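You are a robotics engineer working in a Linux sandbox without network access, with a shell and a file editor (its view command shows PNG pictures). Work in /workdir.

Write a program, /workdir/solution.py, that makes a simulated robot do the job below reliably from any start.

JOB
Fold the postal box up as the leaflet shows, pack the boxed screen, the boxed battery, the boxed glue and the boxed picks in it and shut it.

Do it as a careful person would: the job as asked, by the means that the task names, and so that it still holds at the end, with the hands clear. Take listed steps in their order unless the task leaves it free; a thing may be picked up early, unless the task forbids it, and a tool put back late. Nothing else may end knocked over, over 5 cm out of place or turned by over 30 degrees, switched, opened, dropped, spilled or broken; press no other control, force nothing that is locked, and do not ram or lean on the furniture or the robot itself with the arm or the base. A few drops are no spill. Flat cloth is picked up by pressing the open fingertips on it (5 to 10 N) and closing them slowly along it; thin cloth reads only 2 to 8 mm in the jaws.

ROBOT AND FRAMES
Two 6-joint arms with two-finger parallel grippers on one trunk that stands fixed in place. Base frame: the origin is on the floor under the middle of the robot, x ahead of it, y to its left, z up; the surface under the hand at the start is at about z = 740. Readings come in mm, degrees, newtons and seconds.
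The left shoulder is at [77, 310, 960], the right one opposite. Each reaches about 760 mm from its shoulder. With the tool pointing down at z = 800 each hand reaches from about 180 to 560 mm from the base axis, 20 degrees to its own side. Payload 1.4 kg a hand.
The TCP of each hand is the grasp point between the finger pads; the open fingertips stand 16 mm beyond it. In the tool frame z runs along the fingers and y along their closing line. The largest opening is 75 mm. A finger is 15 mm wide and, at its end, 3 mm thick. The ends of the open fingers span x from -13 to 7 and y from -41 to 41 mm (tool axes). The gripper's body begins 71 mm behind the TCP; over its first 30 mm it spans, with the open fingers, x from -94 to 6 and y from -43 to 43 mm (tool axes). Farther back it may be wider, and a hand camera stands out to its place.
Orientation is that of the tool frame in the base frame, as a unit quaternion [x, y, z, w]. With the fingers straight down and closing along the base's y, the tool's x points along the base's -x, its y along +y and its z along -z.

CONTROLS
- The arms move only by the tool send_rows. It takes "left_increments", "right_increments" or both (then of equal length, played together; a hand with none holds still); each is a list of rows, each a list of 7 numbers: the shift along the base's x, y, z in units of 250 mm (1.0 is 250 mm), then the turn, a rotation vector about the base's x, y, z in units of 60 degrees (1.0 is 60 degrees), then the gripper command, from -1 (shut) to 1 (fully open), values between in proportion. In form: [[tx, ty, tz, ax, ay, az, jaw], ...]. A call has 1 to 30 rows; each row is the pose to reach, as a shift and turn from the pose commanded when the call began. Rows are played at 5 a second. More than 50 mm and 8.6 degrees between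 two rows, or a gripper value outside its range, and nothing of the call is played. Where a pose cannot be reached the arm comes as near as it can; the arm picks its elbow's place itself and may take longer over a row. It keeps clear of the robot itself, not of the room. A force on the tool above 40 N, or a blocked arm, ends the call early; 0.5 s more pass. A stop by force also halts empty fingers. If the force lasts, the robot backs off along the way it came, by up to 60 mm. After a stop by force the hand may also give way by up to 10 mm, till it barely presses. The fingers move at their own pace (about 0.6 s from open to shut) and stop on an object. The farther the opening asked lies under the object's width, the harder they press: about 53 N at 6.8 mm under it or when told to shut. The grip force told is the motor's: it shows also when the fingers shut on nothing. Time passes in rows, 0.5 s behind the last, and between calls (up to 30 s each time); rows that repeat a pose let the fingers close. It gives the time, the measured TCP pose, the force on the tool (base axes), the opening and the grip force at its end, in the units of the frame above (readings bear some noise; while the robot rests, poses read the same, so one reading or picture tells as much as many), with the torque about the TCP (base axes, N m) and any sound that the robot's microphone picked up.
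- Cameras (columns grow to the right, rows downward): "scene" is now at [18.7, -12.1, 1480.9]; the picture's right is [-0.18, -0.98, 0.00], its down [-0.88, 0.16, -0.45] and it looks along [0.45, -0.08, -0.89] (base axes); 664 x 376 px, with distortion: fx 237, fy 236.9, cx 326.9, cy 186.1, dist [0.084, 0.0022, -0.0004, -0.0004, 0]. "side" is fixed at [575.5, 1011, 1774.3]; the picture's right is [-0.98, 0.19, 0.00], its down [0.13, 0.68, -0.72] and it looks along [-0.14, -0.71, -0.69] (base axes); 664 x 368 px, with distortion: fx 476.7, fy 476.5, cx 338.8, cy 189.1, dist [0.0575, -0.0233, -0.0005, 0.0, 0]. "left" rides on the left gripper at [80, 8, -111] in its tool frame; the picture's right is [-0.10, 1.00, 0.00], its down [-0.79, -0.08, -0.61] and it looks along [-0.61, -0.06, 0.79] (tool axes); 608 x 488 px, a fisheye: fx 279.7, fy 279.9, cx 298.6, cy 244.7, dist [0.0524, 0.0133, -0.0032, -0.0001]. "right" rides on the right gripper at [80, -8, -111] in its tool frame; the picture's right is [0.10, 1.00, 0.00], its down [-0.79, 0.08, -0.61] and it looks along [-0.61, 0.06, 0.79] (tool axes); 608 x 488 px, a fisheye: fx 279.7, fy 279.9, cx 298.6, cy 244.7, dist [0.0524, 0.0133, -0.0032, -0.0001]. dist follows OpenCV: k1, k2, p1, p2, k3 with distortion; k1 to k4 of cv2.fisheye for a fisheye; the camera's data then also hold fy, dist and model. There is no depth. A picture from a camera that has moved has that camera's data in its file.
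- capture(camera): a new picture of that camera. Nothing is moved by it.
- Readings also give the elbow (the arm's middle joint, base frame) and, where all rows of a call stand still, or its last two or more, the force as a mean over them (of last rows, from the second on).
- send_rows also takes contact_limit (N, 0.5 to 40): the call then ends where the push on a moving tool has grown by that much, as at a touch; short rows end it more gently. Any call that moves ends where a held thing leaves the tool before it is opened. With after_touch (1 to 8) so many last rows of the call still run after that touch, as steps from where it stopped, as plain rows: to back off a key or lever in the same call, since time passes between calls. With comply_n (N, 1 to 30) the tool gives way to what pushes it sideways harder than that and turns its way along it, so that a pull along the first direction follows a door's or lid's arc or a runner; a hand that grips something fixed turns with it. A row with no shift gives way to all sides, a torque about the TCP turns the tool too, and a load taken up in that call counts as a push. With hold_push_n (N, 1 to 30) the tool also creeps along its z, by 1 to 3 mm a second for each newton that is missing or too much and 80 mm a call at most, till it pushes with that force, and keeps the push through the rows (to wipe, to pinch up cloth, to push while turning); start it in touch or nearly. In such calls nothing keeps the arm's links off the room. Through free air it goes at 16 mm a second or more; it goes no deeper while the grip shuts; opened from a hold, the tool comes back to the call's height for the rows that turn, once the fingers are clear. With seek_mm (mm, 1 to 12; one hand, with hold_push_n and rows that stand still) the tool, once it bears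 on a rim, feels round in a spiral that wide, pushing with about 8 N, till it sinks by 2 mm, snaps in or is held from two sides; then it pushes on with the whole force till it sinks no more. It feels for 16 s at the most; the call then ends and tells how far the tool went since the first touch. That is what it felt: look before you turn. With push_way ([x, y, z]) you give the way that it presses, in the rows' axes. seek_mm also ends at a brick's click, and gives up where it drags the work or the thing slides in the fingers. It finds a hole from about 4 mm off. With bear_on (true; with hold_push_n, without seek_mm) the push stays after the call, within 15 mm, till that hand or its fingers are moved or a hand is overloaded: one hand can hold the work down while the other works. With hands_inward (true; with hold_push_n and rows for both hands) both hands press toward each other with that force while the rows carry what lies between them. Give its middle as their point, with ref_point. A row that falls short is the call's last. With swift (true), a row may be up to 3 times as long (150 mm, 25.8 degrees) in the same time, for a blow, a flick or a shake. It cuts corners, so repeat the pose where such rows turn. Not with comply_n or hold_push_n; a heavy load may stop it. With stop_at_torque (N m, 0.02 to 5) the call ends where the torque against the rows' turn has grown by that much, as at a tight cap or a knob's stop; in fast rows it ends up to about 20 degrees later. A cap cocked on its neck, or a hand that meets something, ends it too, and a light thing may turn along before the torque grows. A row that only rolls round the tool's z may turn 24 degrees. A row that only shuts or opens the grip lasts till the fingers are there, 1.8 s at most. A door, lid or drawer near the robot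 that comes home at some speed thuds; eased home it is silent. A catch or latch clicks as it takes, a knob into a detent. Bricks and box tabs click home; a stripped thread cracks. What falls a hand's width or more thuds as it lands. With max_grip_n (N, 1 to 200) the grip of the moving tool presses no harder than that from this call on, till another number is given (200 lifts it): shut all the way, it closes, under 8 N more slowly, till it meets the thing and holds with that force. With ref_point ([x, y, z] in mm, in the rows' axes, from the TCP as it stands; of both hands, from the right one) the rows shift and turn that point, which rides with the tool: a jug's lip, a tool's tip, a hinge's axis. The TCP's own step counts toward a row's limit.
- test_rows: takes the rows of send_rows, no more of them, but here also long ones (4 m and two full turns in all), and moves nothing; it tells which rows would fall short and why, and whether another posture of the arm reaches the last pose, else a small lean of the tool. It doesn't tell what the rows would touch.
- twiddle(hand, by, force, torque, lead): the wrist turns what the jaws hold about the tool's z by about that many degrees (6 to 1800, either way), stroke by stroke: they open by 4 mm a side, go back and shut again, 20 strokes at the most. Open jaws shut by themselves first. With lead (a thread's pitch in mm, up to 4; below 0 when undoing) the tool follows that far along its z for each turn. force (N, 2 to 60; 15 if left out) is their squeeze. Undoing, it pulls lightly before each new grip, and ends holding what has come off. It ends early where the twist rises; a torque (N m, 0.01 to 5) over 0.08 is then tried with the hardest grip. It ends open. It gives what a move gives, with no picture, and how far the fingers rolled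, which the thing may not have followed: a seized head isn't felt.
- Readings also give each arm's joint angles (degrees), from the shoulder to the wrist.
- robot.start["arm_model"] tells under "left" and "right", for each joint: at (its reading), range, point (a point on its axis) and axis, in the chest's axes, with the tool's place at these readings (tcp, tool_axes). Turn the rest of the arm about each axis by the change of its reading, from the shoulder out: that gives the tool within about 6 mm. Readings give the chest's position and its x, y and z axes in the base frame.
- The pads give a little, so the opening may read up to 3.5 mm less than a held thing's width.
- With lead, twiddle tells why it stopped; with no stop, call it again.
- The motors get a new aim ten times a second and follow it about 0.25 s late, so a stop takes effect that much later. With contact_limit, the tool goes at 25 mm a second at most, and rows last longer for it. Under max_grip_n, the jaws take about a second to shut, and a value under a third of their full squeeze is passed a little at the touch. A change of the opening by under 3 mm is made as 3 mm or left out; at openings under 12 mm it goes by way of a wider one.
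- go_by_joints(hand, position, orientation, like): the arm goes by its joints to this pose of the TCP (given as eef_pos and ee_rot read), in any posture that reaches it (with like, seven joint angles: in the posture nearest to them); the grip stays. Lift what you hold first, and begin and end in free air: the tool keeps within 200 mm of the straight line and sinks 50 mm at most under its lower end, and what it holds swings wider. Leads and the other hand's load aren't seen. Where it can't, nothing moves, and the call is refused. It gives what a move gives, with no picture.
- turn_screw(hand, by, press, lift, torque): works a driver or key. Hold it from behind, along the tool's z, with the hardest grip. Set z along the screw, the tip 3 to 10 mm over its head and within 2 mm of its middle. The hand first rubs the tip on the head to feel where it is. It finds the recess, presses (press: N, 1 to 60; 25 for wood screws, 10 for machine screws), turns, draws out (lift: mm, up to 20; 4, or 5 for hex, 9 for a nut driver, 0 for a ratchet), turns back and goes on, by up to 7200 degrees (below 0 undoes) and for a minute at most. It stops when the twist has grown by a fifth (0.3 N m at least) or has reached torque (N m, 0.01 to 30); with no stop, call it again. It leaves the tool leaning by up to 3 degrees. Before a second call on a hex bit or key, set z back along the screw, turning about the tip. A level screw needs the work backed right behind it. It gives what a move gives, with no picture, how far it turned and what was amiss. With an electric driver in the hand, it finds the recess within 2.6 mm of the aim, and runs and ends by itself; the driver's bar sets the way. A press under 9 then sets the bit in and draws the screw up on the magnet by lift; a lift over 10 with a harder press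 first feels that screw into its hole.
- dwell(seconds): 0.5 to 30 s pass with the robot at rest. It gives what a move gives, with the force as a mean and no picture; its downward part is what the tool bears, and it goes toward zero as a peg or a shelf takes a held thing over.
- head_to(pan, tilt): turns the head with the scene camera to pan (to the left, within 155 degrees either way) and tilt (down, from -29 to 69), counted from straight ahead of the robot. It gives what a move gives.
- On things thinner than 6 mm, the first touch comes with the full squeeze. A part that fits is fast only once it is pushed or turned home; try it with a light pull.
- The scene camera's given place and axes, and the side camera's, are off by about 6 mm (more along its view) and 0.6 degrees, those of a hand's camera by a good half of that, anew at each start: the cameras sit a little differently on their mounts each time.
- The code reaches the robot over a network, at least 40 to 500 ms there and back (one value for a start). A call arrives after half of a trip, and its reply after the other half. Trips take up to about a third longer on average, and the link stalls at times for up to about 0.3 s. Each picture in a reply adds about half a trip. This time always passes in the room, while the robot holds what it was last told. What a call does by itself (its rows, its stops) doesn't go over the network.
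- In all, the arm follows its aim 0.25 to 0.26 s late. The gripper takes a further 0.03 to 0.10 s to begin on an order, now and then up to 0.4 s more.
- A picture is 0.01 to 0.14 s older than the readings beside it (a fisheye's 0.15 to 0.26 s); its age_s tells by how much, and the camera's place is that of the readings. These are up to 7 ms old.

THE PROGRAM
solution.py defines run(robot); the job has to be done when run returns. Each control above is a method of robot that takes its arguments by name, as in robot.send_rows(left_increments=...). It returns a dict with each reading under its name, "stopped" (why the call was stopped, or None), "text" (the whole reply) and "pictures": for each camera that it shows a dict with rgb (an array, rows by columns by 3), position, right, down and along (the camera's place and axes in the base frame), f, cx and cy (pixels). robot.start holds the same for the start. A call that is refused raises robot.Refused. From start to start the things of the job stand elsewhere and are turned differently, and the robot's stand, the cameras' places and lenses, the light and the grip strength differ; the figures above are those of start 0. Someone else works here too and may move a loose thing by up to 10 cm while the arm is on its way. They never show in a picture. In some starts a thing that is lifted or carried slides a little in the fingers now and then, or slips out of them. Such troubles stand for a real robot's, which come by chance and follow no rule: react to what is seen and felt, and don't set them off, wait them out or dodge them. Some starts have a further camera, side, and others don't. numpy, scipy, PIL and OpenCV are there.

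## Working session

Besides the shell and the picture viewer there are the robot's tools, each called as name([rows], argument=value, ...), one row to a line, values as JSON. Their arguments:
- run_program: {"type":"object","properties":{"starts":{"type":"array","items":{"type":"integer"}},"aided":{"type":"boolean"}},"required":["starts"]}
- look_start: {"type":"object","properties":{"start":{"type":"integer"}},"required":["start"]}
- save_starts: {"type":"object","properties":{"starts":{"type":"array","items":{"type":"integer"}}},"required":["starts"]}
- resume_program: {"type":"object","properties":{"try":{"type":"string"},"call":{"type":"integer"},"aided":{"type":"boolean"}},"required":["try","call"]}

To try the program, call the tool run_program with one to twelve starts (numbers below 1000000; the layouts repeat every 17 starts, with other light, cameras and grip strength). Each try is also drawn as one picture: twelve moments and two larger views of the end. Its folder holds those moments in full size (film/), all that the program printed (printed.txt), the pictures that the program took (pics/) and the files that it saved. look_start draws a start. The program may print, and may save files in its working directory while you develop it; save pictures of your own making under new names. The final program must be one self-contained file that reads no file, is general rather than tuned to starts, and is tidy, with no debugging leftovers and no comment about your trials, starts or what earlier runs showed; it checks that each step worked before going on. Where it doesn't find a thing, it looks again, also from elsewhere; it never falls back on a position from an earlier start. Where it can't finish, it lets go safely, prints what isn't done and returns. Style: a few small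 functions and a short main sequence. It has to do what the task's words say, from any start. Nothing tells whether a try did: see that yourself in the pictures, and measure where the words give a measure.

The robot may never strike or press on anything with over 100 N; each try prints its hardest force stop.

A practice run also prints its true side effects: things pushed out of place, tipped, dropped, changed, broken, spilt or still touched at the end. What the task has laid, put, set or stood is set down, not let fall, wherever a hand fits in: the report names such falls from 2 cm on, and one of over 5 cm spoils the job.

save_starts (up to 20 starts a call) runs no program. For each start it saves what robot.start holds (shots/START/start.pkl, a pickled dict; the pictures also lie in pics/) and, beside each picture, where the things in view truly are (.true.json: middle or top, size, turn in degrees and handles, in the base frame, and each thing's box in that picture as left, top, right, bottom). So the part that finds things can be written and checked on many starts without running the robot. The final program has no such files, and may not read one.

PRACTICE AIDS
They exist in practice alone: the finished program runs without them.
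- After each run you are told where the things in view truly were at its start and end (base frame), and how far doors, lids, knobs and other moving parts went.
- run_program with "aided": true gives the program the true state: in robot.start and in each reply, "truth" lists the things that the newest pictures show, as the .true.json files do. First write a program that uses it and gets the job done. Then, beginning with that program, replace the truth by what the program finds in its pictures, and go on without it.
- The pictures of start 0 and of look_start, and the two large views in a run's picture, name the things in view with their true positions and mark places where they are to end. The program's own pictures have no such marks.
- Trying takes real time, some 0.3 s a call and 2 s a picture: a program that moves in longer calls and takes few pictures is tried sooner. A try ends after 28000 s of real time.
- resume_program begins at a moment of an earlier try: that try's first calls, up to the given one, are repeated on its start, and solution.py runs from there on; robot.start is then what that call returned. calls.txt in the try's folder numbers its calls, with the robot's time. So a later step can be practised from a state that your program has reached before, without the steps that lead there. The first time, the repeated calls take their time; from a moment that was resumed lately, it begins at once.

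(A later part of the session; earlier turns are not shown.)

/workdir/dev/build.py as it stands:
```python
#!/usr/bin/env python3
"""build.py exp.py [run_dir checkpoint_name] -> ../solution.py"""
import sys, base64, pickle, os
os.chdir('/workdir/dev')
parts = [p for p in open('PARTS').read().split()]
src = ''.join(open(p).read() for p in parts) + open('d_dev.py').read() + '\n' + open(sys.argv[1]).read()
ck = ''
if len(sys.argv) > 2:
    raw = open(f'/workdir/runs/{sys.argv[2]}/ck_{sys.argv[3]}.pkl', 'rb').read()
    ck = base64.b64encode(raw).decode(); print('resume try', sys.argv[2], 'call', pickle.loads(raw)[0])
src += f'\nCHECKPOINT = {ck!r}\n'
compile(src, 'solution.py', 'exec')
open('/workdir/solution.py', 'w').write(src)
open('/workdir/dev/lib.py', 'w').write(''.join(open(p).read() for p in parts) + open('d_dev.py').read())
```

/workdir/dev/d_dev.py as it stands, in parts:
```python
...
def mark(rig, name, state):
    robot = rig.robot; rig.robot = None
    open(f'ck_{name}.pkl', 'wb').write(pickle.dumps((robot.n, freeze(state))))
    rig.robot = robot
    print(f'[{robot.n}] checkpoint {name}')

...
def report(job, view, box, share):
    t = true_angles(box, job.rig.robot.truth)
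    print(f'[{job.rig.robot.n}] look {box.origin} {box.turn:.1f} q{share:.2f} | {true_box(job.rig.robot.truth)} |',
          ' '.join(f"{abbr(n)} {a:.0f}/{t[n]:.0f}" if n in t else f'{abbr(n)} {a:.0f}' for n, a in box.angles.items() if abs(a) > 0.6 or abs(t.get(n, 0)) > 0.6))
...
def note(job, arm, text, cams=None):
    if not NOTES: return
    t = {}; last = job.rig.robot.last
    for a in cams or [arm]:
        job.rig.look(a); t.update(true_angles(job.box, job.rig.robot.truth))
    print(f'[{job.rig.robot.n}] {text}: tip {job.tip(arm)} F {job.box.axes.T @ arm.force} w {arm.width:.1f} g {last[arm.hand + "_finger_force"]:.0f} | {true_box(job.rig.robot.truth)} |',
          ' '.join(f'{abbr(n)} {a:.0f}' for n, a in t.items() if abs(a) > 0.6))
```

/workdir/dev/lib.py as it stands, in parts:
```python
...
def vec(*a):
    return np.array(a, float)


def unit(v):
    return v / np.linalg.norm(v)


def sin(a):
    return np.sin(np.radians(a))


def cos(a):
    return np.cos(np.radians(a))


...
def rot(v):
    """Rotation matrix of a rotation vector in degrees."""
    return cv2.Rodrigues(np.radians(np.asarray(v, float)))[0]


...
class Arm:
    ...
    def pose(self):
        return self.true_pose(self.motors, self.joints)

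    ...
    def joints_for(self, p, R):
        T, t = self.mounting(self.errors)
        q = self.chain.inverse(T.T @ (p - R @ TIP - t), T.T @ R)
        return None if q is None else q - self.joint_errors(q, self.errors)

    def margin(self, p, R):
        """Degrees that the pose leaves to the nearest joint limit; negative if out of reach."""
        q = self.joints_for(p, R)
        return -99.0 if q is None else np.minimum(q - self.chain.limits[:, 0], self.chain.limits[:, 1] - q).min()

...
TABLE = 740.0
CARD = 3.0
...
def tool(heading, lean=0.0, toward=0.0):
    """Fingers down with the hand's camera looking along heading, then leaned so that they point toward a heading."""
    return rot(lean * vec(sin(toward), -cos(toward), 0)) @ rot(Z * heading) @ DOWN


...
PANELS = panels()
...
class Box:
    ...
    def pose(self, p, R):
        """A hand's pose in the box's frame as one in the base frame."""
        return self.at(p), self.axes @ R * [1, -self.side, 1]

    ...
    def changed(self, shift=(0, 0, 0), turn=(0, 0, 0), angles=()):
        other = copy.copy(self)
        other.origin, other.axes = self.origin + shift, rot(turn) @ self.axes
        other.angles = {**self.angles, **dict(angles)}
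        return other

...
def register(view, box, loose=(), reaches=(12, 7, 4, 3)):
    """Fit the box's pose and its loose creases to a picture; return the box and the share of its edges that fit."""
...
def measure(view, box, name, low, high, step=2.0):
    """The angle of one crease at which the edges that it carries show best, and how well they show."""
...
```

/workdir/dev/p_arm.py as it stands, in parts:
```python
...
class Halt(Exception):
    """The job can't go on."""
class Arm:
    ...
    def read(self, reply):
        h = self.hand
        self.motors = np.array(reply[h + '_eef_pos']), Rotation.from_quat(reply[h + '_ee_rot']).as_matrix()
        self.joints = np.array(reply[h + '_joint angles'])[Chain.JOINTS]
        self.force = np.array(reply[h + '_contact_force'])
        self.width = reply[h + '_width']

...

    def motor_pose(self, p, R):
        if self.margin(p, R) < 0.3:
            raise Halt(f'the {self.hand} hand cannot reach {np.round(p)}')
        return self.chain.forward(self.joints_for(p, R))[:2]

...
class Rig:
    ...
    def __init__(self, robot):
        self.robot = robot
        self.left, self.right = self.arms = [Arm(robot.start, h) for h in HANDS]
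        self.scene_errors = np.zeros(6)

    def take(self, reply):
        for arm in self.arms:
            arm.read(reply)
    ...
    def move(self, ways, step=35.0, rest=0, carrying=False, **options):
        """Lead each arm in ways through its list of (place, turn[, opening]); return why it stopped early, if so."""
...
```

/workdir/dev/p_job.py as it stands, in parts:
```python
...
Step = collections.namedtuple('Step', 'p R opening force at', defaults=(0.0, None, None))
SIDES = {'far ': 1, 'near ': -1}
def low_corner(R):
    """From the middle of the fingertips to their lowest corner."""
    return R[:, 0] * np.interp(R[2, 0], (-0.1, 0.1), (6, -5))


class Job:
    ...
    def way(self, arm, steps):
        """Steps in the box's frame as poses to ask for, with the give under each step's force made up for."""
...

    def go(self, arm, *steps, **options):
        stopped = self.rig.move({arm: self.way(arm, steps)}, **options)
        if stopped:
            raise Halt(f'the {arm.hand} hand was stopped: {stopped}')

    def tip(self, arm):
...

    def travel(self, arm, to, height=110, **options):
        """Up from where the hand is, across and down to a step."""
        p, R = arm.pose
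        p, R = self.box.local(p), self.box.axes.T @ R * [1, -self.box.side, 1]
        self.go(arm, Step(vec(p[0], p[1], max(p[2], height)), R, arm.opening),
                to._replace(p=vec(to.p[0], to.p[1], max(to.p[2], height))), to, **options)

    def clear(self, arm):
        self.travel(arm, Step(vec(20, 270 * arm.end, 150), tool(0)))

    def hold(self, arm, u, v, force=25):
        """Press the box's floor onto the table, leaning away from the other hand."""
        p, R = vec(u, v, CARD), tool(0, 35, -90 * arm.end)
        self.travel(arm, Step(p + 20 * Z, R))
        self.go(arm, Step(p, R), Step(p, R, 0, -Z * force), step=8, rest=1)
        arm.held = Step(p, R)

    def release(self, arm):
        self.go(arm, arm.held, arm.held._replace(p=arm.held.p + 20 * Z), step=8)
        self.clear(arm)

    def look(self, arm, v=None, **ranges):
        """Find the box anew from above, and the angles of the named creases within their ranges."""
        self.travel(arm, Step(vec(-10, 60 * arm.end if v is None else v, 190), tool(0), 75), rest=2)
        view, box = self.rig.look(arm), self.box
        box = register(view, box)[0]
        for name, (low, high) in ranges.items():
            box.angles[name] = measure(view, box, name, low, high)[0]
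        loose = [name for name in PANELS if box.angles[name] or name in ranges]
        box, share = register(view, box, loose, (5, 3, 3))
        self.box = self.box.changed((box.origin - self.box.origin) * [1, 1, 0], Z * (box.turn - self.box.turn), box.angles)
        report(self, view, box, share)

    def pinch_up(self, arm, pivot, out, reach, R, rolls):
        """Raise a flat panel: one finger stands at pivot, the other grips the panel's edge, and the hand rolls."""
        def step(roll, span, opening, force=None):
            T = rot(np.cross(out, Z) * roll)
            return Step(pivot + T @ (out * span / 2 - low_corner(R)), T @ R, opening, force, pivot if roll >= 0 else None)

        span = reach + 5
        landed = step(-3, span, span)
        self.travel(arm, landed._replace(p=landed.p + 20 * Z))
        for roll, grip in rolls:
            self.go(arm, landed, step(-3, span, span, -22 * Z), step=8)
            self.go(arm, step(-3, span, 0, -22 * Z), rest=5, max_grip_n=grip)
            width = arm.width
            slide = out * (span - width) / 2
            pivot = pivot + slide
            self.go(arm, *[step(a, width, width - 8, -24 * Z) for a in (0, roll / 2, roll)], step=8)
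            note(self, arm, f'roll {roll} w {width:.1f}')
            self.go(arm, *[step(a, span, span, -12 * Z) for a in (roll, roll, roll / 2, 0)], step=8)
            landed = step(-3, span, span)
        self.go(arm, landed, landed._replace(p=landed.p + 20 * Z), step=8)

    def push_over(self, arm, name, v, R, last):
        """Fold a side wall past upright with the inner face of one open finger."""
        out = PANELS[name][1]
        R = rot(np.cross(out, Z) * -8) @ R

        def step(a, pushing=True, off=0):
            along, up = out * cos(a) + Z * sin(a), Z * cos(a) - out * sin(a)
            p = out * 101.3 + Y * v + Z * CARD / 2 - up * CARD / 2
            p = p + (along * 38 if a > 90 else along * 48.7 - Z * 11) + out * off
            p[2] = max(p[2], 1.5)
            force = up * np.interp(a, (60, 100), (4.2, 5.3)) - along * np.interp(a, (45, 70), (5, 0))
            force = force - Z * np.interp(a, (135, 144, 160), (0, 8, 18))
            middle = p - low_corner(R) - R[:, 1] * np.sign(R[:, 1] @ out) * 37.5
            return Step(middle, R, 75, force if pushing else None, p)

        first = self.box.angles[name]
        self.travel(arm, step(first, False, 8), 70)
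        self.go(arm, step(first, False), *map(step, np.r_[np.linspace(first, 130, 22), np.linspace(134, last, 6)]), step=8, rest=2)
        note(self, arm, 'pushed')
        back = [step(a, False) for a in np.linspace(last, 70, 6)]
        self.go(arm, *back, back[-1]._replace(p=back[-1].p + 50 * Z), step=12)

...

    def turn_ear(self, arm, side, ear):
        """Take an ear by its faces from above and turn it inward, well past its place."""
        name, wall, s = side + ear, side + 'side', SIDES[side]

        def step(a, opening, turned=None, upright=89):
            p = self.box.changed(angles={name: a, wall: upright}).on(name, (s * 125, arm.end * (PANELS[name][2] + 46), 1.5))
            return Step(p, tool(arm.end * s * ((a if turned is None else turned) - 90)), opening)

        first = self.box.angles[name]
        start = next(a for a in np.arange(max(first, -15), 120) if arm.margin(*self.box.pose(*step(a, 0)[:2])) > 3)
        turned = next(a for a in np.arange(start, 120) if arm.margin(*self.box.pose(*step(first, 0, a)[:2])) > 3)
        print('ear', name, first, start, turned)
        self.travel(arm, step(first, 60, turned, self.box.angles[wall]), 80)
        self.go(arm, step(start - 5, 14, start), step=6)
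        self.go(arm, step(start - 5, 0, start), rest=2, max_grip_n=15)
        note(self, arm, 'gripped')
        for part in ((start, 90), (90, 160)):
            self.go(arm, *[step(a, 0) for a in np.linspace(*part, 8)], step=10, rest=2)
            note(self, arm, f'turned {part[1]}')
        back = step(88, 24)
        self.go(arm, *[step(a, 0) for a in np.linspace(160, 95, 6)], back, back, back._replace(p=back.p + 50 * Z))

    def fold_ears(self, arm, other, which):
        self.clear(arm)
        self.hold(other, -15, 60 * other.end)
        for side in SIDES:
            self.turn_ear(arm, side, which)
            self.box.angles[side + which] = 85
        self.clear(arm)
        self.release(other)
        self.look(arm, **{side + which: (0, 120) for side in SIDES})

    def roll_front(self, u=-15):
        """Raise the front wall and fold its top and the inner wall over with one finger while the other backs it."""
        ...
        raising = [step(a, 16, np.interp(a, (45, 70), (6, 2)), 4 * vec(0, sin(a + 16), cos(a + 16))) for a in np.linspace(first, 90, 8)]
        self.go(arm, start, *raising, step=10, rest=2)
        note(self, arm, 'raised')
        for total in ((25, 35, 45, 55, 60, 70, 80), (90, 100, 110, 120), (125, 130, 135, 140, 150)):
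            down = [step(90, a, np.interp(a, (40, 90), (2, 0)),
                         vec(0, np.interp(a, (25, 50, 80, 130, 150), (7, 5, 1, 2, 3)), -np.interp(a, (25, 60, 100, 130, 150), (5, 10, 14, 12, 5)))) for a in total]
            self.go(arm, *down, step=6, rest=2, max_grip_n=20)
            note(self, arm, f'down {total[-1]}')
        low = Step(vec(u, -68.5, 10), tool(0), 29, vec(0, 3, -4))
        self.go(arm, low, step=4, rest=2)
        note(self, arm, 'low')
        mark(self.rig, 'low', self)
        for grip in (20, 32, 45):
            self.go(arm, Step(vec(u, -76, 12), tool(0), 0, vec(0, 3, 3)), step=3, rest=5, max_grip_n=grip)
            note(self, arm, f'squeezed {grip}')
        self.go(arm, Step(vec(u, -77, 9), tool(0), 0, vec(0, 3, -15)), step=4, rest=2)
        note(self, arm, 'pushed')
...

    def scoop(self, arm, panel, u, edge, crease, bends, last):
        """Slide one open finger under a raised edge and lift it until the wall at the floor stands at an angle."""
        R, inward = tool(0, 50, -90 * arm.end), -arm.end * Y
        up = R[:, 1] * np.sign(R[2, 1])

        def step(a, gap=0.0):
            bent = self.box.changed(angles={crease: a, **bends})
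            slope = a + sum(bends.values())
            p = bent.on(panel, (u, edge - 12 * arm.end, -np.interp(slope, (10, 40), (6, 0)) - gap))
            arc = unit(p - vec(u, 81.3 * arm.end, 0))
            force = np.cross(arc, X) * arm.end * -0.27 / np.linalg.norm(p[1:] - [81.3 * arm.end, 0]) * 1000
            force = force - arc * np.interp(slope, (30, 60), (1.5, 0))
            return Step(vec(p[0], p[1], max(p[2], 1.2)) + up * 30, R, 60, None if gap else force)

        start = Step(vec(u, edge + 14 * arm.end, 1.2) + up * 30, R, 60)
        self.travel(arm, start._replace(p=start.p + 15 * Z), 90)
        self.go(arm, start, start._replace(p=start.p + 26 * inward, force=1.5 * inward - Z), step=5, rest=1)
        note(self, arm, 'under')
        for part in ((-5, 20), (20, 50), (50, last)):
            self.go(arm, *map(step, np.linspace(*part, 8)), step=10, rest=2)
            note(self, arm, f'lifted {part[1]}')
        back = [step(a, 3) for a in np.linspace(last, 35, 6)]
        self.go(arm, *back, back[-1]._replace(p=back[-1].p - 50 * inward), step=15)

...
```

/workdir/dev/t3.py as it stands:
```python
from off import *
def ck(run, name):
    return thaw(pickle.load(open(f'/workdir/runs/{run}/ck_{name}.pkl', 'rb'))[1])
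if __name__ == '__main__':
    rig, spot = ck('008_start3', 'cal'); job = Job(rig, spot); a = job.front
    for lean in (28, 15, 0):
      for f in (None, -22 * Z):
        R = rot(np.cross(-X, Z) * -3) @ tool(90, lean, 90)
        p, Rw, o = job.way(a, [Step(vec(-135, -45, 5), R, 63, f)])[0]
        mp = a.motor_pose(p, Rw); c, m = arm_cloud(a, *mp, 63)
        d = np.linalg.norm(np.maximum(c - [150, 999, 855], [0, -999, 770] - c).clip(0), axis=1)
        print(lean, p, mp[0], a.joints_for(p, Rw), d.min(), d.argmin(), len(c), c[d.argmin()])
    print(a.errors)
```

View /tmp/a.png

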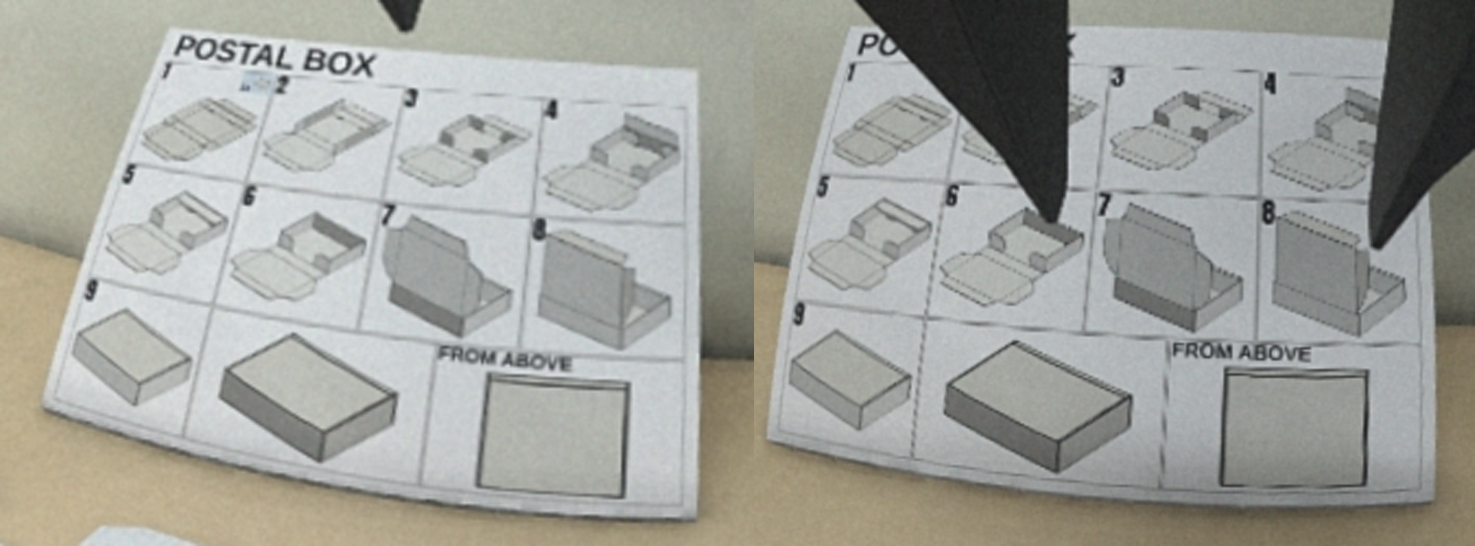

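```bash
cd /workdir/dev; python3 - <<'EOF'
s = open('p_arm.py').read()
s = s.replace("""        self.scene_errors = np.zeros(6)

    def take(self, reply):
""", """        self.scene_errors, self.clicks = np.zeros(6), 0

    def take(self, reply):
        self.clicks += str(reply.get('heard')).count('click')
""")
open('p_arm.py', 'w').write(s)

s = open('p_job.py').read()
a = s.index("    def look(self"); b = s.index("    def pinch_up(self")
s = s[:a] + '''    def look(self, arm, v=None, across=False, **ranges):
        """Find the box anew from above, and the angles of the named creases within their ranges."""
        v = 60 * arm.end if v is None else v
        where = (vec(0, v, 170), tool(-90 * arm.end, 15, 90 * arm.end)) if across else (vec(10, v, 180), tool(0, 10, 180))
        self.travel(arm, Step(*where), rest=2)
        view, box = self.rig.look(arm), self.box
        box = register(view, box)[0]
        for name, (low, high) in ranges.items():
            box.angles[name] = measure(view, box, name, low, high)[0]
        loose = [name for name in PANELS if box.angles[name] or name in ranges]
        box, share = register(view, box, loose, (5, 3, 3))
        self.box = self.box.changed((box.origin - self.box.origin) * [1, 1, 0], Z * (box.turn - self.box.turn), box.angles)
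        report(self, view, box, share)

''' + s[b:]
a = s.index("    def push_over(self"); b = s.index("    def turn_ear(self")
s = s[:a] + '''    def push_over(self, arm, name, at, length, R, last):
        """Fold a panel past upright with the inner face of one open finger; at is a point of its crease."""
        out = PANELS[name][1]
        R = rot(np.cross(out, Z) * -8) @ R

        def step(a, pushing=True, off=0):
            along, up = out * cos(a) + Z * sin(a), Z * cos(a) - out * sin(a)
            p = at + (Z - up) * CARD / 2 + out * off + (along * (length - 11) if a > 90 else along * length - Z * 11)
            p[2] = max(p[2], 1.5)
            force = up * np.interp(a, (60, 100), (4.2, 5.3)) - along * np.interp(a, (45, 70), (5, 0))
            if 'side' in name:
                force = force - Z * np.interp(a, (135, 144, 160), (0, 8, 18))
            middle = p - low_corner(R) - R[:, 1] * np.sign(R[:, 1] @ out) * 37.5
            return Step(middle, R, 75, force if pushing else None, p)

        first = self.box.angles[name]
        self.travel(arm, step(first, False, 8), 70)
        self.go(arm, step(first, False), *map(step, np.r_[np.arange(first, 130, 5), np.linspace(130, last, 7)]), step=8, rest=2)
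        note(self, arm, 'pushed')
        back = [step(a, False) for a in np.linspace(last, 70, 6)]
        self.go(arm, *back, back[-1]._replace(p=back[-1].p + 50 * Z), step=12)

    def raise_side(self, which):
        arm, name, out = self.front, which + 'side', SIDES[which] * X
        R, last = tool(90, 19 + 9 * out[0], 90), 153
        self.pinch_up(arm, out * 92.3 + vec(0, -45, CARD), out, 57.7, R, ((19, 14), (33, 10)))
        self.look(arm, across=True, **{name: (0, 40)})
        for _ in range(3):
            self.clear(arm)
            self.hold(self.back, -15 - 25 * out[0], 55)
            self.push_over(arm, name, out * 101.3 - 35 * Y, 48.7, R, last)
            self.release(self.back)
            self.box.angles.update({name: 86, which + 'front ear': -22, which + 'back ear': -22})
            self.look(arm, across=True, **{name: (60, 104), which + 'front ear': (-50, 5), which + 'back ear': (-50, 5)})
            if self.box.angles[name] > 83:
                break
            last += min(88 - self.box.angles[name], 8)

    def fold_tuck(self, name, at, R, last):
        """Fold a wing or the flap of the lid, which lies on the table."""
        arm, out = self.back, PANELS[name][1]
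        self.pinch_up(arm, at - 9 * out + CARD * Z, out, 50, R, ((19, 14), (33, 10)))
        self.look(arm, 240, 'wing' in name, **{name: (0, 40)})
        self.clear(arm)
        self.hold(self.front, -30, 125)
        self.push_over(arm, name, at, 41, R, last)
        self.release(self.front)
        self.box.angles[name] = 90
        self.look(arm, 240, 'wing' in name, **{name: (60, 120)})

''' + s[b:]
a = s.index("        low = Step(vec(u, -68.5"); b = s.index("    def scoop(self")
s = s[:a] + '''        self.go(arm, Step(vec(u, -68.5, 10), tool(0), 29, vec(0, 3, -4)), step=4)
        clicks = self.rig.clicks
        for grip, push in ((30, 14), (42, 20), (50, 26)):
            self.go(arm, Step(vec(u, -76, 12), tool(0), 0, vec(0, 3, 3)), step=3, rest=6, max_grip_n=grip)
            note(self, arm, f'squeezed {grip}')
            self.go(arm, *[Step(vec(u, -77, 10), tool(0), 0, vec(0, pull, -push)) for pull in (3, -6, 10, 0)], step=4, max_grip_n=push)
            note(self, arm, 'pushed')
            if self.rig.clicks >= clicks + 2:
                break
        free = Step(vec(u, -77, 12), tool(0), 30)
        self.go(arm, free._replace(opening=0), free, free, free._replace(p=vec(u, -77, 70)), step=10)
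        note(self, arm, 'opened')
        ridge = Step(vec(u, -75.5, 51), tool(0))
        self.go(arm, ridge._replace(p=ridge.p + 15 * Z), ridge._replace(p=ridge.p + 15 * Z), ridge, ridge._replace(force=-22 * Z), step=5, rest=2)
        note(self, arm, 'ridge')
        self.go(arm, ridge, ridge._replace(p=ridge.p + 15 * Z), step=5)
        note(self, arm, 'off')

''' + s[b:]
s = s.replace("        self.look(arm, **{side + which: (0, 120) for side in SIDES})", "        self.look(arm, **{side + which: (0, 120) for side in SIDES})")
s = s.replace("        print('ear', name, first, start, turned)\n", "")
open('p_job.py', 'w').write(s)
EOF
cat > e21.py <<'EOF'
def main(robot, job):
    rig = job.rig; rig.robot = robot; rig.clicks = 0
    job.roll_front()
    job.clear(job.front)
    job.release(job.back)
    job.box.angles.update({'front': 90, 'top': 85, 'inner': 95, 'near side': 89, 'far side': 89, 'near front ear': 90, 'far front ear': 90})
    job.look(job.front)
    job.clear(job.front)
    mark(rig, 'front', job)
    arm = job.back
    job.pinch_up(arm, vec(0, 274, CARD), Y, 50, tool(0, 20, 0), ((19, 14), (33, 10)))
    job.look(arm, 240, flap=(0, 40))
    job.clear(arm)
    job.hold(job.front, -25, -30, 15)
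    job.scoop(arm, 'flap', -20, 324, 'back', dict(lid=10, flap=job.box.angles['flap']), 90)
    note(job, arm, 'up')
    mark(rig, 'back', job)
    job.box.angles['back'] = 47
    job.look(arm, 200, back=(20, 70), lid=(-10, 20))
EOF
python3 build.py e21.py 031_start3 held
```

```text
resume try 031_start3 call 172
```

resume_program(try="031_start3", call=172, aided=true)

```text
start 3: the program ran to its end; ended at 548 s after 26 calls; force stops 0; side effects: none; picture: runs/038_start3/film.png
truly, at the start (base frame, mm): postal box middle [392.0, 3.0, 741.0], turned -178.0 degrees; boxed screen middle [368.0, 476.0, 749.0], turned -108.0 degrees; postal box inside top [392.0, 1.0, 743.0], turned -178.0 degrees; boxed battery middle [463.0, 255.0, 749.0], turned -101.0 degrees; boxed glue middle [468.0, -470.0, 750.0], turned 94.0 degrees; boxed picks middle [319.0, -384.0, 748.0], turned 47.0 degrees; postal box right back ear middle [270.0, -106.0, 741.0], turned to 0.0 degrees (shut 90.0, open 0.0); postal box right lid wing middle [283.0, -210.0, 741.0], turned to 0.0 degrees (shut 90.0, open 0.0); postal box back wall middle [395.0, -103.0, 741.0], turned to -0.0 degrees (shut 90.0, open 0.0); postal box lid middle [399.0, -203.0, 741.0], turned to 0.0 degrees (shut 90.0, open 0.0); postal box right side middle [266.0, -1.0, 741.0], turned to 0.0 degrees (shut 90.0, open 0.0); postal box lid flap middle [402.0, -299.0, 741.0], turned to 0.0 degrees (shut 90.0, open 0.0); postal box left lid wing middle [514.0, -202.0, 741.0], turned to 0.0 degrees (shut 90.0, open 0.0); postal box left back ear middle [521.0, -98.0, 741.0], turned to 0.0 degrees (shut 90.0, open 0.0); postal box right front ear middle [262.0, 106.0, 741.0], turned to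 -0.0 degrees (shut 90.0, open 0.0); postal box left side middle [517.0, 7.0, 741.0], turned to 0.0 degrees (shut 90.0, open 0.0)
truly, at the end (base frame, mm): postal box middle [393.0, 10.0, 741.0], turned -178.0 degrees; boxed screen middle [368.0, 476.0, 749.0], turned -108.0 degrees; postal box inside top [393.0, 9.0, 743.0], turned -178.0 degrees; boxed battery middle [463.0, 255.0, 749.0], turned -101.0 degrees; boxed glue middle [468.0, -470.0, 750.0], turned 94.0 degrees; boxed picks middle [319.0, -384.0, 748.0], turned 47.0 degrees; postal box lid flap middle [405.0, -292.0, 742.0], turned to 0.0 degrees (shut 90.0, open 0.0); postal box lid middle [401.0, -196.0, 741.0], turned to -0.0 degrees (shut 90.0, open 0.0); postal box left lid wing middle [516.0, -194.0, 742.0], turned to 0.0 degrees (shut 90.0, open 0.0); postal box right lid wing middle [286.0, -203.0, 742.0], turned to 0.0 degrees (shut 90.0, open 0.0); postal box wall top middle [390.0, 89.0, 790.0], turned to 79.8 degrees (shut 90.0, open 0.0); postal box back wall middle [397.0, -95.0, 741.0], turned to 0.0 degrees (shut 90.0, open 0.0); postal box front wall middle [389.0, 92.0, 766.0], turned to 89.5 degrees (shut 90.0, open 0.0); postal box inner wall middle [390.0, 85.0, 767.0], turned to 99.2 degrees (shut 90.0, open 0.0); postal box left back ear middle [470.0, -68.0, 765.0], turned to 82.5 degrees (shut 90.0, open 0.0); postal box right front ear middle [317.0, 86.0, 766.0], turned to 89.6 degrees (shut 90.0, open 0.0)
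truly, parts that move: postal box right back ear turns from 90 (shut) to 0 (open) degrees: 0 at the start, 0 to 87.7 on the way, 87.7 at the end; postal box right lid wing turns from 90 (shut) to 0 (open) degrees: 0 at the start, 0 to 0 on the way, 0 at the end; postal box back wall turns from 90 (shut) to 0 (open) degrees: -0 at the start, -0 to -0 on the way, 0 at the end; postal box lid turns from 90 (shut) to 0 (open) degrees: 0 at the start, 0 to 0 on the way, -0 at the end; postal box right side turns from 90 (shut) to 0 (open) degrees: 0 at the start, 0 to 90.2 on the way, 88.8 at the end; postal box lid flap turns from 90 (shut) to 0 (open) degrees: 0 at the start, 0 to 0 on the way, 0 at the end; postal box left lid wing turns from 90 (shut) to 0 (open) degrees: 0 at the start, 0 to 0 on the way, 0 at the end; postal box left back ear turns from 90 (shut) to 0 (open) degrees: 0 at the start, 0 to 83.5 on the way, 82.5 at the end
```

```bash
cd /workdir/dev; ./lg
```

```text
038_start3
[175] raised: tip [-17.4 -92.1  58.9] F [-0.7 -1.1  1.3] w 45.0 g 0 | 388,12,741 -178 t0 | top 7 inner 14 front 89 NBE 88 NFE 89 NS 79 FFE 89 FBE 84 FS 86
[177] down 80: tip [-18.7 -75.9  42.4] F [ 0.8 -0.5 11.1] w 43.0 g 4 | 388,12,741 -178 t0 | top 37 front 91 inner 32 NFE 96 NBE 88 NS 80 FFE 103 FBE 84 FS 85
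[179] down 120: tip [-18.6 -70.9  34.7] F [ 0.  -0.3  9.9] w 32.3 g 3 | 388,12,741 -178 t0 | top 69 front 91 inner 38 NFE 96 NBE 88 NS 87 FFE 96 FBE 84 FS 87
   [180] stopped: stopped in row 8 (left hand): the held thing left the tool; the commanded pose is now the measured one
   [180] stopped in row 8 (left hand) the held thing left the tool; the commanded pose is now the measured one
[182] down 150: tip [-18.2 -70.   28.5] F [ 0.  -2.2  8.4] w 22.2 g 5 | 388,12,741 -178 t0 | top 98 front 90 inner 44 NFE 90 NBE 88 NS 90 FFE 90 FBE 84 FS 90
[185] squeezed 30: tip [-16.9 -74.2  12.1] F [-1.2 -4.1 -2.9] w 11.0 g 20 | 388,12,741 -178 t0 | inner 110 front 90 top 70 NFE 90 NBE 88 NS 88 FFE 90 FBE 84 FS 88
   [186] heard click, click
[188] pushed: tip [-17.7 -77.7   7. ] F [-0.1 -0.3 14.5] w 9.1 g 15 | 388,12,741 -178 t0 | front 90 inner 100 top 80 NFE 90 NBE 88 NS 89 FFE 90 FBE 84 FS 89
[190] opened: tip [-16.3 -77.4  68.1] F [-0.5 -0.1 -1.3] w 30.1 g 0 | 388,12,741 -178 t0 | top 80 inner 99 front 90 NBE 88 NS 89 NFE 90 FFE 90 FBE 84 FS 89
[192] ridge: tip [-16.1 -77.6  45.3] F [ 2.1  0.1 23. ] w 7.4 g 13 | 388,12,741 -178 t0 | top 80 inner 99 front 90 NFE 90 NBE 88 NS 89 FFE 90 FBE 84 FS 89
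   [193] stopped: stopped in row 7 (left hand): the held thing left the tool; the commanded pose is now the measured one
   [193] stopped in row 7 (left hand) the held thing left the tool; the commanded pose is now the measured one
[195] off: tip [-15.1 -75.9  64.5] F [0.7 0.5 0. ] w 0.0 g 22 | 389,13,741 -178 t0 | top 80 inner 99 front 90 NS 89 NBE 88 NFE 90 FFE 90 FBE 82 FS 91
  File "solution.py", line 1083, in main
    job.look(job.front)
  File "solution.py", line 745, in look
    self.travel(arm, Step(*where), rest=2)
  File "solution.py", line 724, in travel
    self.go(arm, Step(vec(p[0], p[1], max(p[2], height)), R, arm.opening),
            to._replace(p=vec(to.p[0], to.p[1], max(to.p[2], height))), to, **options)
            ^^^^^^^^^^^^^^^^^^^^^^^^^^^^^^^^^^^^^^^^^^^^^^^^^^^^^^^^^^^^^^^^^^^^^^^^^^
  File "solution.py", line 713, in go
    stopped = self.rig.move({arm: self.way(arm, steps)}, **options)
  File "solution.py", line 240, in move
    stopped = self.play({arm: t[k:k + size] for arm, t in tracks.items()}, options)
  File "solution.py", line 1042, in play
    c, m = arm_cloud(a, *(a.motor_pose(*tracks[a][k][:2]) if a in tracks else a.aim), a.opening); cl.append(c)
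                          ~~~~~~~~~~~~^^^^^^^^^^^^^^^^^^^
  File "solution.py", line 179, in motor_pose
    raise Halt(f'the {self.hand} hand cannot reach {np.round(p)}')
<run_path>.Halt: the left hand cannot reach [390.  77. 920.]
```

```bash
cd /workdir/dev; cat > /tmp/q.py <<'EOF'
import sys; sys.path.insert(0, '/workdir/dev')
from t3 import *
job = ck('031_start3', 'held')
def m(arm, p, R):
    q = arm.joints_for(*job.box.pose(vec(*p), R))
    return f"{arm.margin(*job.box.pose(vec(*p), R)):.0f} {q}"
for arm in (job.front, job.back):
    e = arm.end
    for p, R, t in (((10, 60*e, 180), tool(0), 'al'), ((10, 60*e, 180), tool(0, 6, 0), 'al6'), ((30, 60*e, 180), tool(0, 3, 0), 'al'), ((10, 240*e, 180), tool(0), 'al'), ((20, 270*e, 150), tool(0), 'clear'), ((0, 290*e, 150), tool(0, 15), 'clear15'),
                    ((0, 60*e, 170), tool(-90*e, 15, 90*e), 'acr'), ((0, 240*e, 170), tool(-90*e, 15, 90*e), 'acr'), ((0, 60*e, 170), tool(-90*e), 'acr0'), ((0, 240*e, 170), tool(-90*e), 'acr0')):
        print(arm.hand, t, p, m(arm, p, R))
EOF
python3 /tmp/q.py
```

```text
left al (10, -60, 180) 14 [32.3 36.3 65.6 74.1 90.7 35.2]
left al6 (10, -60, 180) 21 [33.8 30.6 73.8 66.7 94.2 36.6]
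left al (30, -60, 180) 15 [31.5 37.8 62.6 73.  92.3 34.4]
left al (10, -240, 180) 22 [ 8.  19.6 90.7 65.9 91.1 10.8]
left clear (20, -270, 150) 28 [ 3.1 22.  94.4 59.9 91.1  5.9]
left clear15 (0, -290, 150) 47 [  0.4   3.2 117.   41.   91.9   3.2]
left acr (0, -60, 170) 2 [ 45.8  45.7  56.   85.5 100.5 -40.5]
left acr (0, -240, 170) 22 [ 24.9  17.7  99.7  65.8 104.2 -61.5]
left acr0 (0, -60, 170) 18 [ 41.6  32.6  73.6  69.7  90.5 -45.6]
left acr0 (0, -240, 170) 27 [ 17.5  11.2 103.8  61.3  90.9 -69.6]
right al (10, 60, 180) 1 [33.2 48.5 45.9 87.2 89.7 29. ]
right al6 (10, 60, 180) 11 [34.4 40.8 58.5 77.1 92.9 30.2]
right al (30, 60, 180) 1 [32.5 51.  40.9 87.  91.2 28.4]
right al (10, 240, 180) 13 [10.7 31.  75.5 75.4 90.1  6.6]
right clear (20, 270, 150) 18 [ 6.5 33.3 78.8 69.8 90.2  2.3]
right clear15 (0, 290, 150) 41 [  3.9  14.1 105.5  47.3  90.6  -0.2]
right acr (0, 60, 170) -10 [ 45.9  57.   36.4  98.4 100.5 -47.4]
right acr (0, 240, 170) 15 [ 25.5  26.8  88.   73.  103.8 -67.9]
right acr0 (0, 60, 170) 8 [ 41.6  41.6  60.   79.9  89.6 -52.5]
right acr0 (0, 240, 170) 19 [ 18.8  21.2  91.9  68.7  90.  -75.3]
```

```bash
cd /workdir/dev; python3 - <<'EOF'
s = open('p_arm.py').read()
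s = s.replace('''    def motor_pose(self, p, R):
''', '''    def eased(self, p, R):
        """The turn R, leaned away from the arm's base as little as it takes to leave the joints some room."""
        axis = unit(np.cross(p - self.chain.points[0], Z))
        return max((rot(axis * lean) @ R for lean in range(0, 50, 3)), key=lambda Q: min(self.margin(p, Q), 7))

    def motor_pose(self, p, R):
''')
open('p_arm.py', 'w').write(s)
s = open('p_job.py').read()
a = s.index("    def travel(self"); b = s.index("    def hold(self")
s = s[:a] + '''    def travel(self, arm, to, height=110, exact=True, **options):
        """Up from where the hand is, across and down to a step."""
        first, last = (*arm.pose, arm.opening), self.way(arm, [to])[0]
        above = [(vec(p[0], p[1], max(p[2], TABLE + height)), R, opening) for p, R, opening in (first, last)]
        self.follow(arm, [(p, arm.eased(p, R), opening) for p, R, opening in above] + [last] * exact, **options)

    def clear(self, arm):
        self.travel(arm, Step(vec(0, 280 * arm.end, 150), tool(0, 10)), exact=False)

''' + s[b:]
s = s.replace('''    def go(self, arm, *steps, **options):
        stopped = self.rig.move({arm: self.way(arm, steps)}, **options)
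        if stopped:
            raise Halt(f'the {arm.hand} hand was stopped: {stopped}')
''', '''    def follow(self, arm, way, **options):
        stopped = self.rig.move({arm: way}, **options)
        if stopped:
            raise Halt(f'the {arm.hand} hand was stopped: {stopped}')

    def go(self, arm, *steps, **options):
        self.follow(arm, self.way(arm, steps), **options)
''')
s = s.replace('''        where = (vec(0, v, 170), tool(-90 * arm.end, 15, 90 * arm.end)) if across else (vec(10, v, 180), tool(0, 10, 180))
        self.travel(arm, Step(*where), rest=2)
''', '''        where = (vec(0, v - 20 * arm.end, 175), tool(-90 * arm.end)) if across else (vec(10, v, 175), tool(0))
        self.travel(arm, Step(*where), exact=False, rest=2)
''')
s = s.replace('''        self.go(arm, ridge._replace(p=ridge.p + 15 * Z), ridge._replace(p=ridge.p + 15 * Z), ridge, ridge._replace(force=-22 * Z), step=5, rest=2)
''', '''        self.go(arm, ridge._replace(p=ridge.p + 15 * Z), rest=4, max_grip_n=40)
        self.go(arm, ridge, ridge._replace(force=-25 * Z), step=5, rest=2)
''')
open('p_job.py', 'w').write(s)
EOF
python3 build.py e21.py 031_start3 held
```

```text
resume try 031_start3 call 172
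```

resume_program(try="031_start3", call=172, aided=true)

```text
start 3: the program ran to its end; ended at 592 s after 41 calls; force stops 1, the hardest at 46 N; side effects: kit box lid is still touched; picture: runs/039_start3/film.png
truly, at the start (base frame, mm): postal box middle [392.0, 3.0, 741.0], turned -178.0 degrees; boxed screen middle [368.0, 476.0, 749.0], turned -108.0 degrees; postal box inside top [392.0, 1.0, 743.0], turned -178.0 degrees; boxed battery middle [463.0, 255.0, 749.0], turned -101.0 degrees; boxed glue middle [468.0, -470.0, 750.0], turned 94.0 degrees; boxed picks middle [319.0, -384.0, 748.0], turned 47.0 degrees; postal box right back ear middle [270.0, -106.0, 741.0], turned to 0.0 degrees (shut 90.0, open 0.0); postal box right lid wing middle [283.0, -210.0, 741.0], turned to 0.0 degrees (shut 90.0, open 0.0); postal box back wall middle [395.0, -103.0, 741.0], turned to -0.0 degrees (shut 90.0, open 0.0); postal box lid middle [399.0, -203.0, 741.0], turned to 0.0 degrees (shut 90.0, open 0.0); postal box right side middle [266.0, -1.0, 741.0], turned to 0.0 degrees (shut 90.0, open 0.0); postal box lid flap middle [402.0, -299.0, 741.0], turned to 0.0 degrees (shut 90.0, open 0.0); postal box left lid wing middle [514.0, -202.0, 741.0], turned to 0.0 degrees (shut 90.0, open 0.0); postal box left back ear middle [521.0, -98.0, 741.0], turned to 0.0 degrees (shut 90.0, open 0.0); postal box right front ear middle [262.0, 106.0, 741.0], turned to -0.0 degrees (shut 90.0, open 0.0); postal box left side middle [517.0, 7.0, 741.0], turned to 0.0 degrees (shut 90.0, open 0.0)
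truly, at the end (base frame, mm): postal box middle [389.0, 12.0, 742.0], turned -178.0 degrees; boxed screen middle [368.0, 476.0, 749.0], turned -108.0 degrees; postal box inside top [389.0, 10.0, 743.0], turned -178.0 degrees; boxed battery middle [463.0, 255.0, 749.0], turned -101.0 degrees; boxed glue middle [468.0, -470.0, 750.0], turned 94.0 degrees; boxed picks middle [319.0, -384.0, 748.0], turned 47.0 degrees; postal box lid flap middle [401.0, -290.0, 742.0], turned to 0.1 degrees (shut 90.0, open 0.0); postal box lid middle [397.0, -194.0, 741.0], turned to 0.0 degrees (shut 90.0, open 0.0); postal box right lid wing middle [282.0, -202.0, 742.0], turned to 0.1 degrees (shut 90.0, open 0.0); postal box left lid wing middle [513.0, -192.0, 742.0], turned to 0.1 degrees (shut 90.0, open 0.0); postal box back wall middle [393.0, -94.0, 742.0], turned to -0.0 degrees (shut 90.0, open 0.0); postal box wall top middle [385.0, 90.0, 789.0], turned to 92.1 degrees (shut 90.0, open 0.0); postal box front wall middle [385.0, 94.0, 766.0], turned to 89.4 degrees (shut 90.0, open 0.0); postal box left back ear middle [467.0, -66.0, 766.0], turned to 83.5 degrees (shut 90.0, open 0.0); postal box right back ear middle [317.0, -70.0, 766.0], turned to 87.7 degrees (shut 90.0, open 0.0); postal box inner wall middle [386.0, 87.0, 766.0], turned to 87.1 degrees (shut 90.0, open 0.0)
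truly, parts that move: postal box right back ear turns from 90 (shut) to 0 (open) degrees: 0 at the start, 0 to 87.7 on the way, 87.7 at the end; postal box right lid wing turns from 90 (shut) to 0 (open) degrees: 0 at the start, 0 to 0.1 on the way, 0.1 at the end; postal box back wall turns from 90 (shut) to 0 (open) degrees: -0 at the start, -0 to -0 on the way, -0 at the end; postal box lid turns from 90 (shut) to 0 (open) degrees: 0 at the start, 0 to 0 on the way, 0 at the end; postal box right side turns from 90 (shut) to 0 (open) degrees: 0 at the start, 0 to 90 on the way, 89.5 at the end; postal box lid flap turns from 90 (shut) to 0 (open) degrees: 0 at the start, 0 to 0.1 on the way, 0.1 at the end; postal box left lid wing turns from 90 (shut) to 0 (open) degrees: 0 at the start, 0 to 0.1 on the way, 0.1 at the end; postal box left back ear turns from 90 (shut) to 0 (open) degrees: 0 at the start, 0 to 83.5 on the way, 83.5 at the end
```

```bash
cd /workdir/dev; ./lg
```

```text
039_start3
[175] raised: tip [-17.  -92.   58.8] F [-0.7 -0.9  1.2] w 45.0 g 0 | 388,12,741 -178 t0 | top 8 inner 15 front 89 NBE 88 NFE 89 NS 79 FFE 89 FBE 84 FS 86
[177] down 80: tip [-17.7 -76.   43. ] F [ 0.9  0.3 11.4] w 42.1 g 4 | 388,12,741 -178 t0 | top 35 inner 33 front 91 NFE 96 NBE 88 NS 79 FFE 102 FBE 84 FS 85
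[179] down 120: tip [-17.6 -71.3  33.7] F [0.  0.9 8.3] w 32.5 g 3 | 388,12,741 -178 t0 | top 73 front 90 inner 37 NFE 95 NBE 88 NS 87 FFE 95 FBE 84 FS 87
   [180] stopped: stopped in row 7 (left hand): the held thing left the tool; the commanded pose is now the measured one
   [180] stopped in row 7 (left hand) the held thing left the tool; the commanded pose is now the measured one
[182] down 150: tip [-17.4 -70.6  28.4] F [ 0.8 -3.2  8.7] w 22.2 g 6 | 388,12,741 -178 t0 | top 97 front 89 inner 46 NFE 90 NBE 88 NS 90 FFE 90 FBE 84 FS 90
[185] squeezed 30: tip [-16.9 -75.   12.9] F [-0.9 -5.8 -3. ] w 9.8 g 24 | 388,12,741 -178 t0 | inner 109 front 90 top 71 NFE 90 NBE 88 NS 88 FFE 90 FBE 84 FS 88
[188] pushed: tip [-17.6 -78.4   9. ] F [-0.1 -0.9 18.4] w 8.6 g 38 | 388,12,741 -178 t0 | inner 106 front 90 top 74 NFE 90 NBE 88 NS 88 FFE 90 FBE 84 FS 88
[190] squeezed 42: tip [-16.9 -75.6  12.1] F [-0.7 -4.4 -4.2] w 8.6 g 38 | 388,12,741 -178 t0 | inner 106 front 90 top 74 NFE 90 NBE 88 NS 89 FFE 90 FBE 84 FS 89
[193] pushed: tip [-19.4 -79.9   6.5] F [ 1.6 -0.1 25.8] w 8.6 g 39 | 388,12,741 -178 t0 | inner 101 front 90 top 79 NFE 90 NBE 88 NS 89 FFE 90 FBE 84 FS 89
[195] squeezed 50: tip [-16.9 -75.4  11.4] F [ 0.2 -4.2 -6.5] w 8.6 g 39 | 388,12,741 -178 t0 | inner 101 front 90 top 80 NFE 90 NBE 88 NS 89 FFE 90 FBE 84 FS 89
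   [196] heard click, click
[198] pushed: tip [-19.7 -80.2   4.5] F [ 1.8 -0.5 30. ] w 8.6 g 39 | 388,12,741 -178 t0 | front 90 inner 100 top 81 NFE 90 NBE 88 NS 89 FFE 90 FBE 84 FS 89
[200] opened: tip [-16.2 -76.1  68.2] F [-1.2 -0.5 -1.3] w 29.8 g 0 | 388,12,741 -178 t0 | top 80 inner 99 front 90 NBE 88 NS 89 NFE 90 FFE 90 FBE 84 FS 89
[203] ridge: tip [-17.8 -76.4  45. ] F [ 0.3 -0.7 28.2] w 0.0 g 43 | 388,12,741 -178 t0 | top 91 inner 88 front 90 NFE 90 NBE 88 NS 89 FFE 90 FBE 84 FS 89
[205] off: tip [-16.3 -74.9  63.4] F [ 0.9  0.7 -1. ] w 0.0 g 42 | 388,12,741 -178 t0 | top 92 inner 87 front 89 NBE 88 NS 90 NFE 90 FFE 90 FBE 84 FS 90
[210] look [383.1  15.7 739.4] 3.3 q0.98 | 389,12,742 -178 t0 | front 87/89 top 85/92 inner 95/87 NS 89 NFE 90/90 NBE 89 FS 90/90 FFE 90/90 FBE 85
[211] checkpoint front
   [213] stopped: stopped in row 8 (right hand): the force on the tool passed its limit at 46 N (the readings are from after the stop); the commanded pose is now the measured one
   [213] stops so far 1, the hardest at 46 N
   [213] stopped in row 8 (right hand) the force on the tool passed its limit at 46 N (the readings are from after the stop); the commanded pose is now the measured one
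  File "solution.py", line 1095, in main
    job.pinch_up(arm, vec(0, 274, CARD), Y, 50, tool(0, 20, 0), ((19, 14), (33, 10)))
  File "solution.py", line 772, in pinch_up
    self.go(arm, landed, step(-3, span, span, -22 * Z), step=8)
  File "solution.py", line 723, in go
    self.follow(arm, self.way(arm, steps), **options)
  File "solution.py", line 720, in follow
    raise Halt(f'the {arm.hand} hand was stopped: {stopped}')
<run_path>.Halt: the right hand was stopped: stopped in row 8 (right hand): the force on the tool passed its limit at 46 N (the readings are from after the stop); the commanded pose is now the measured one
```

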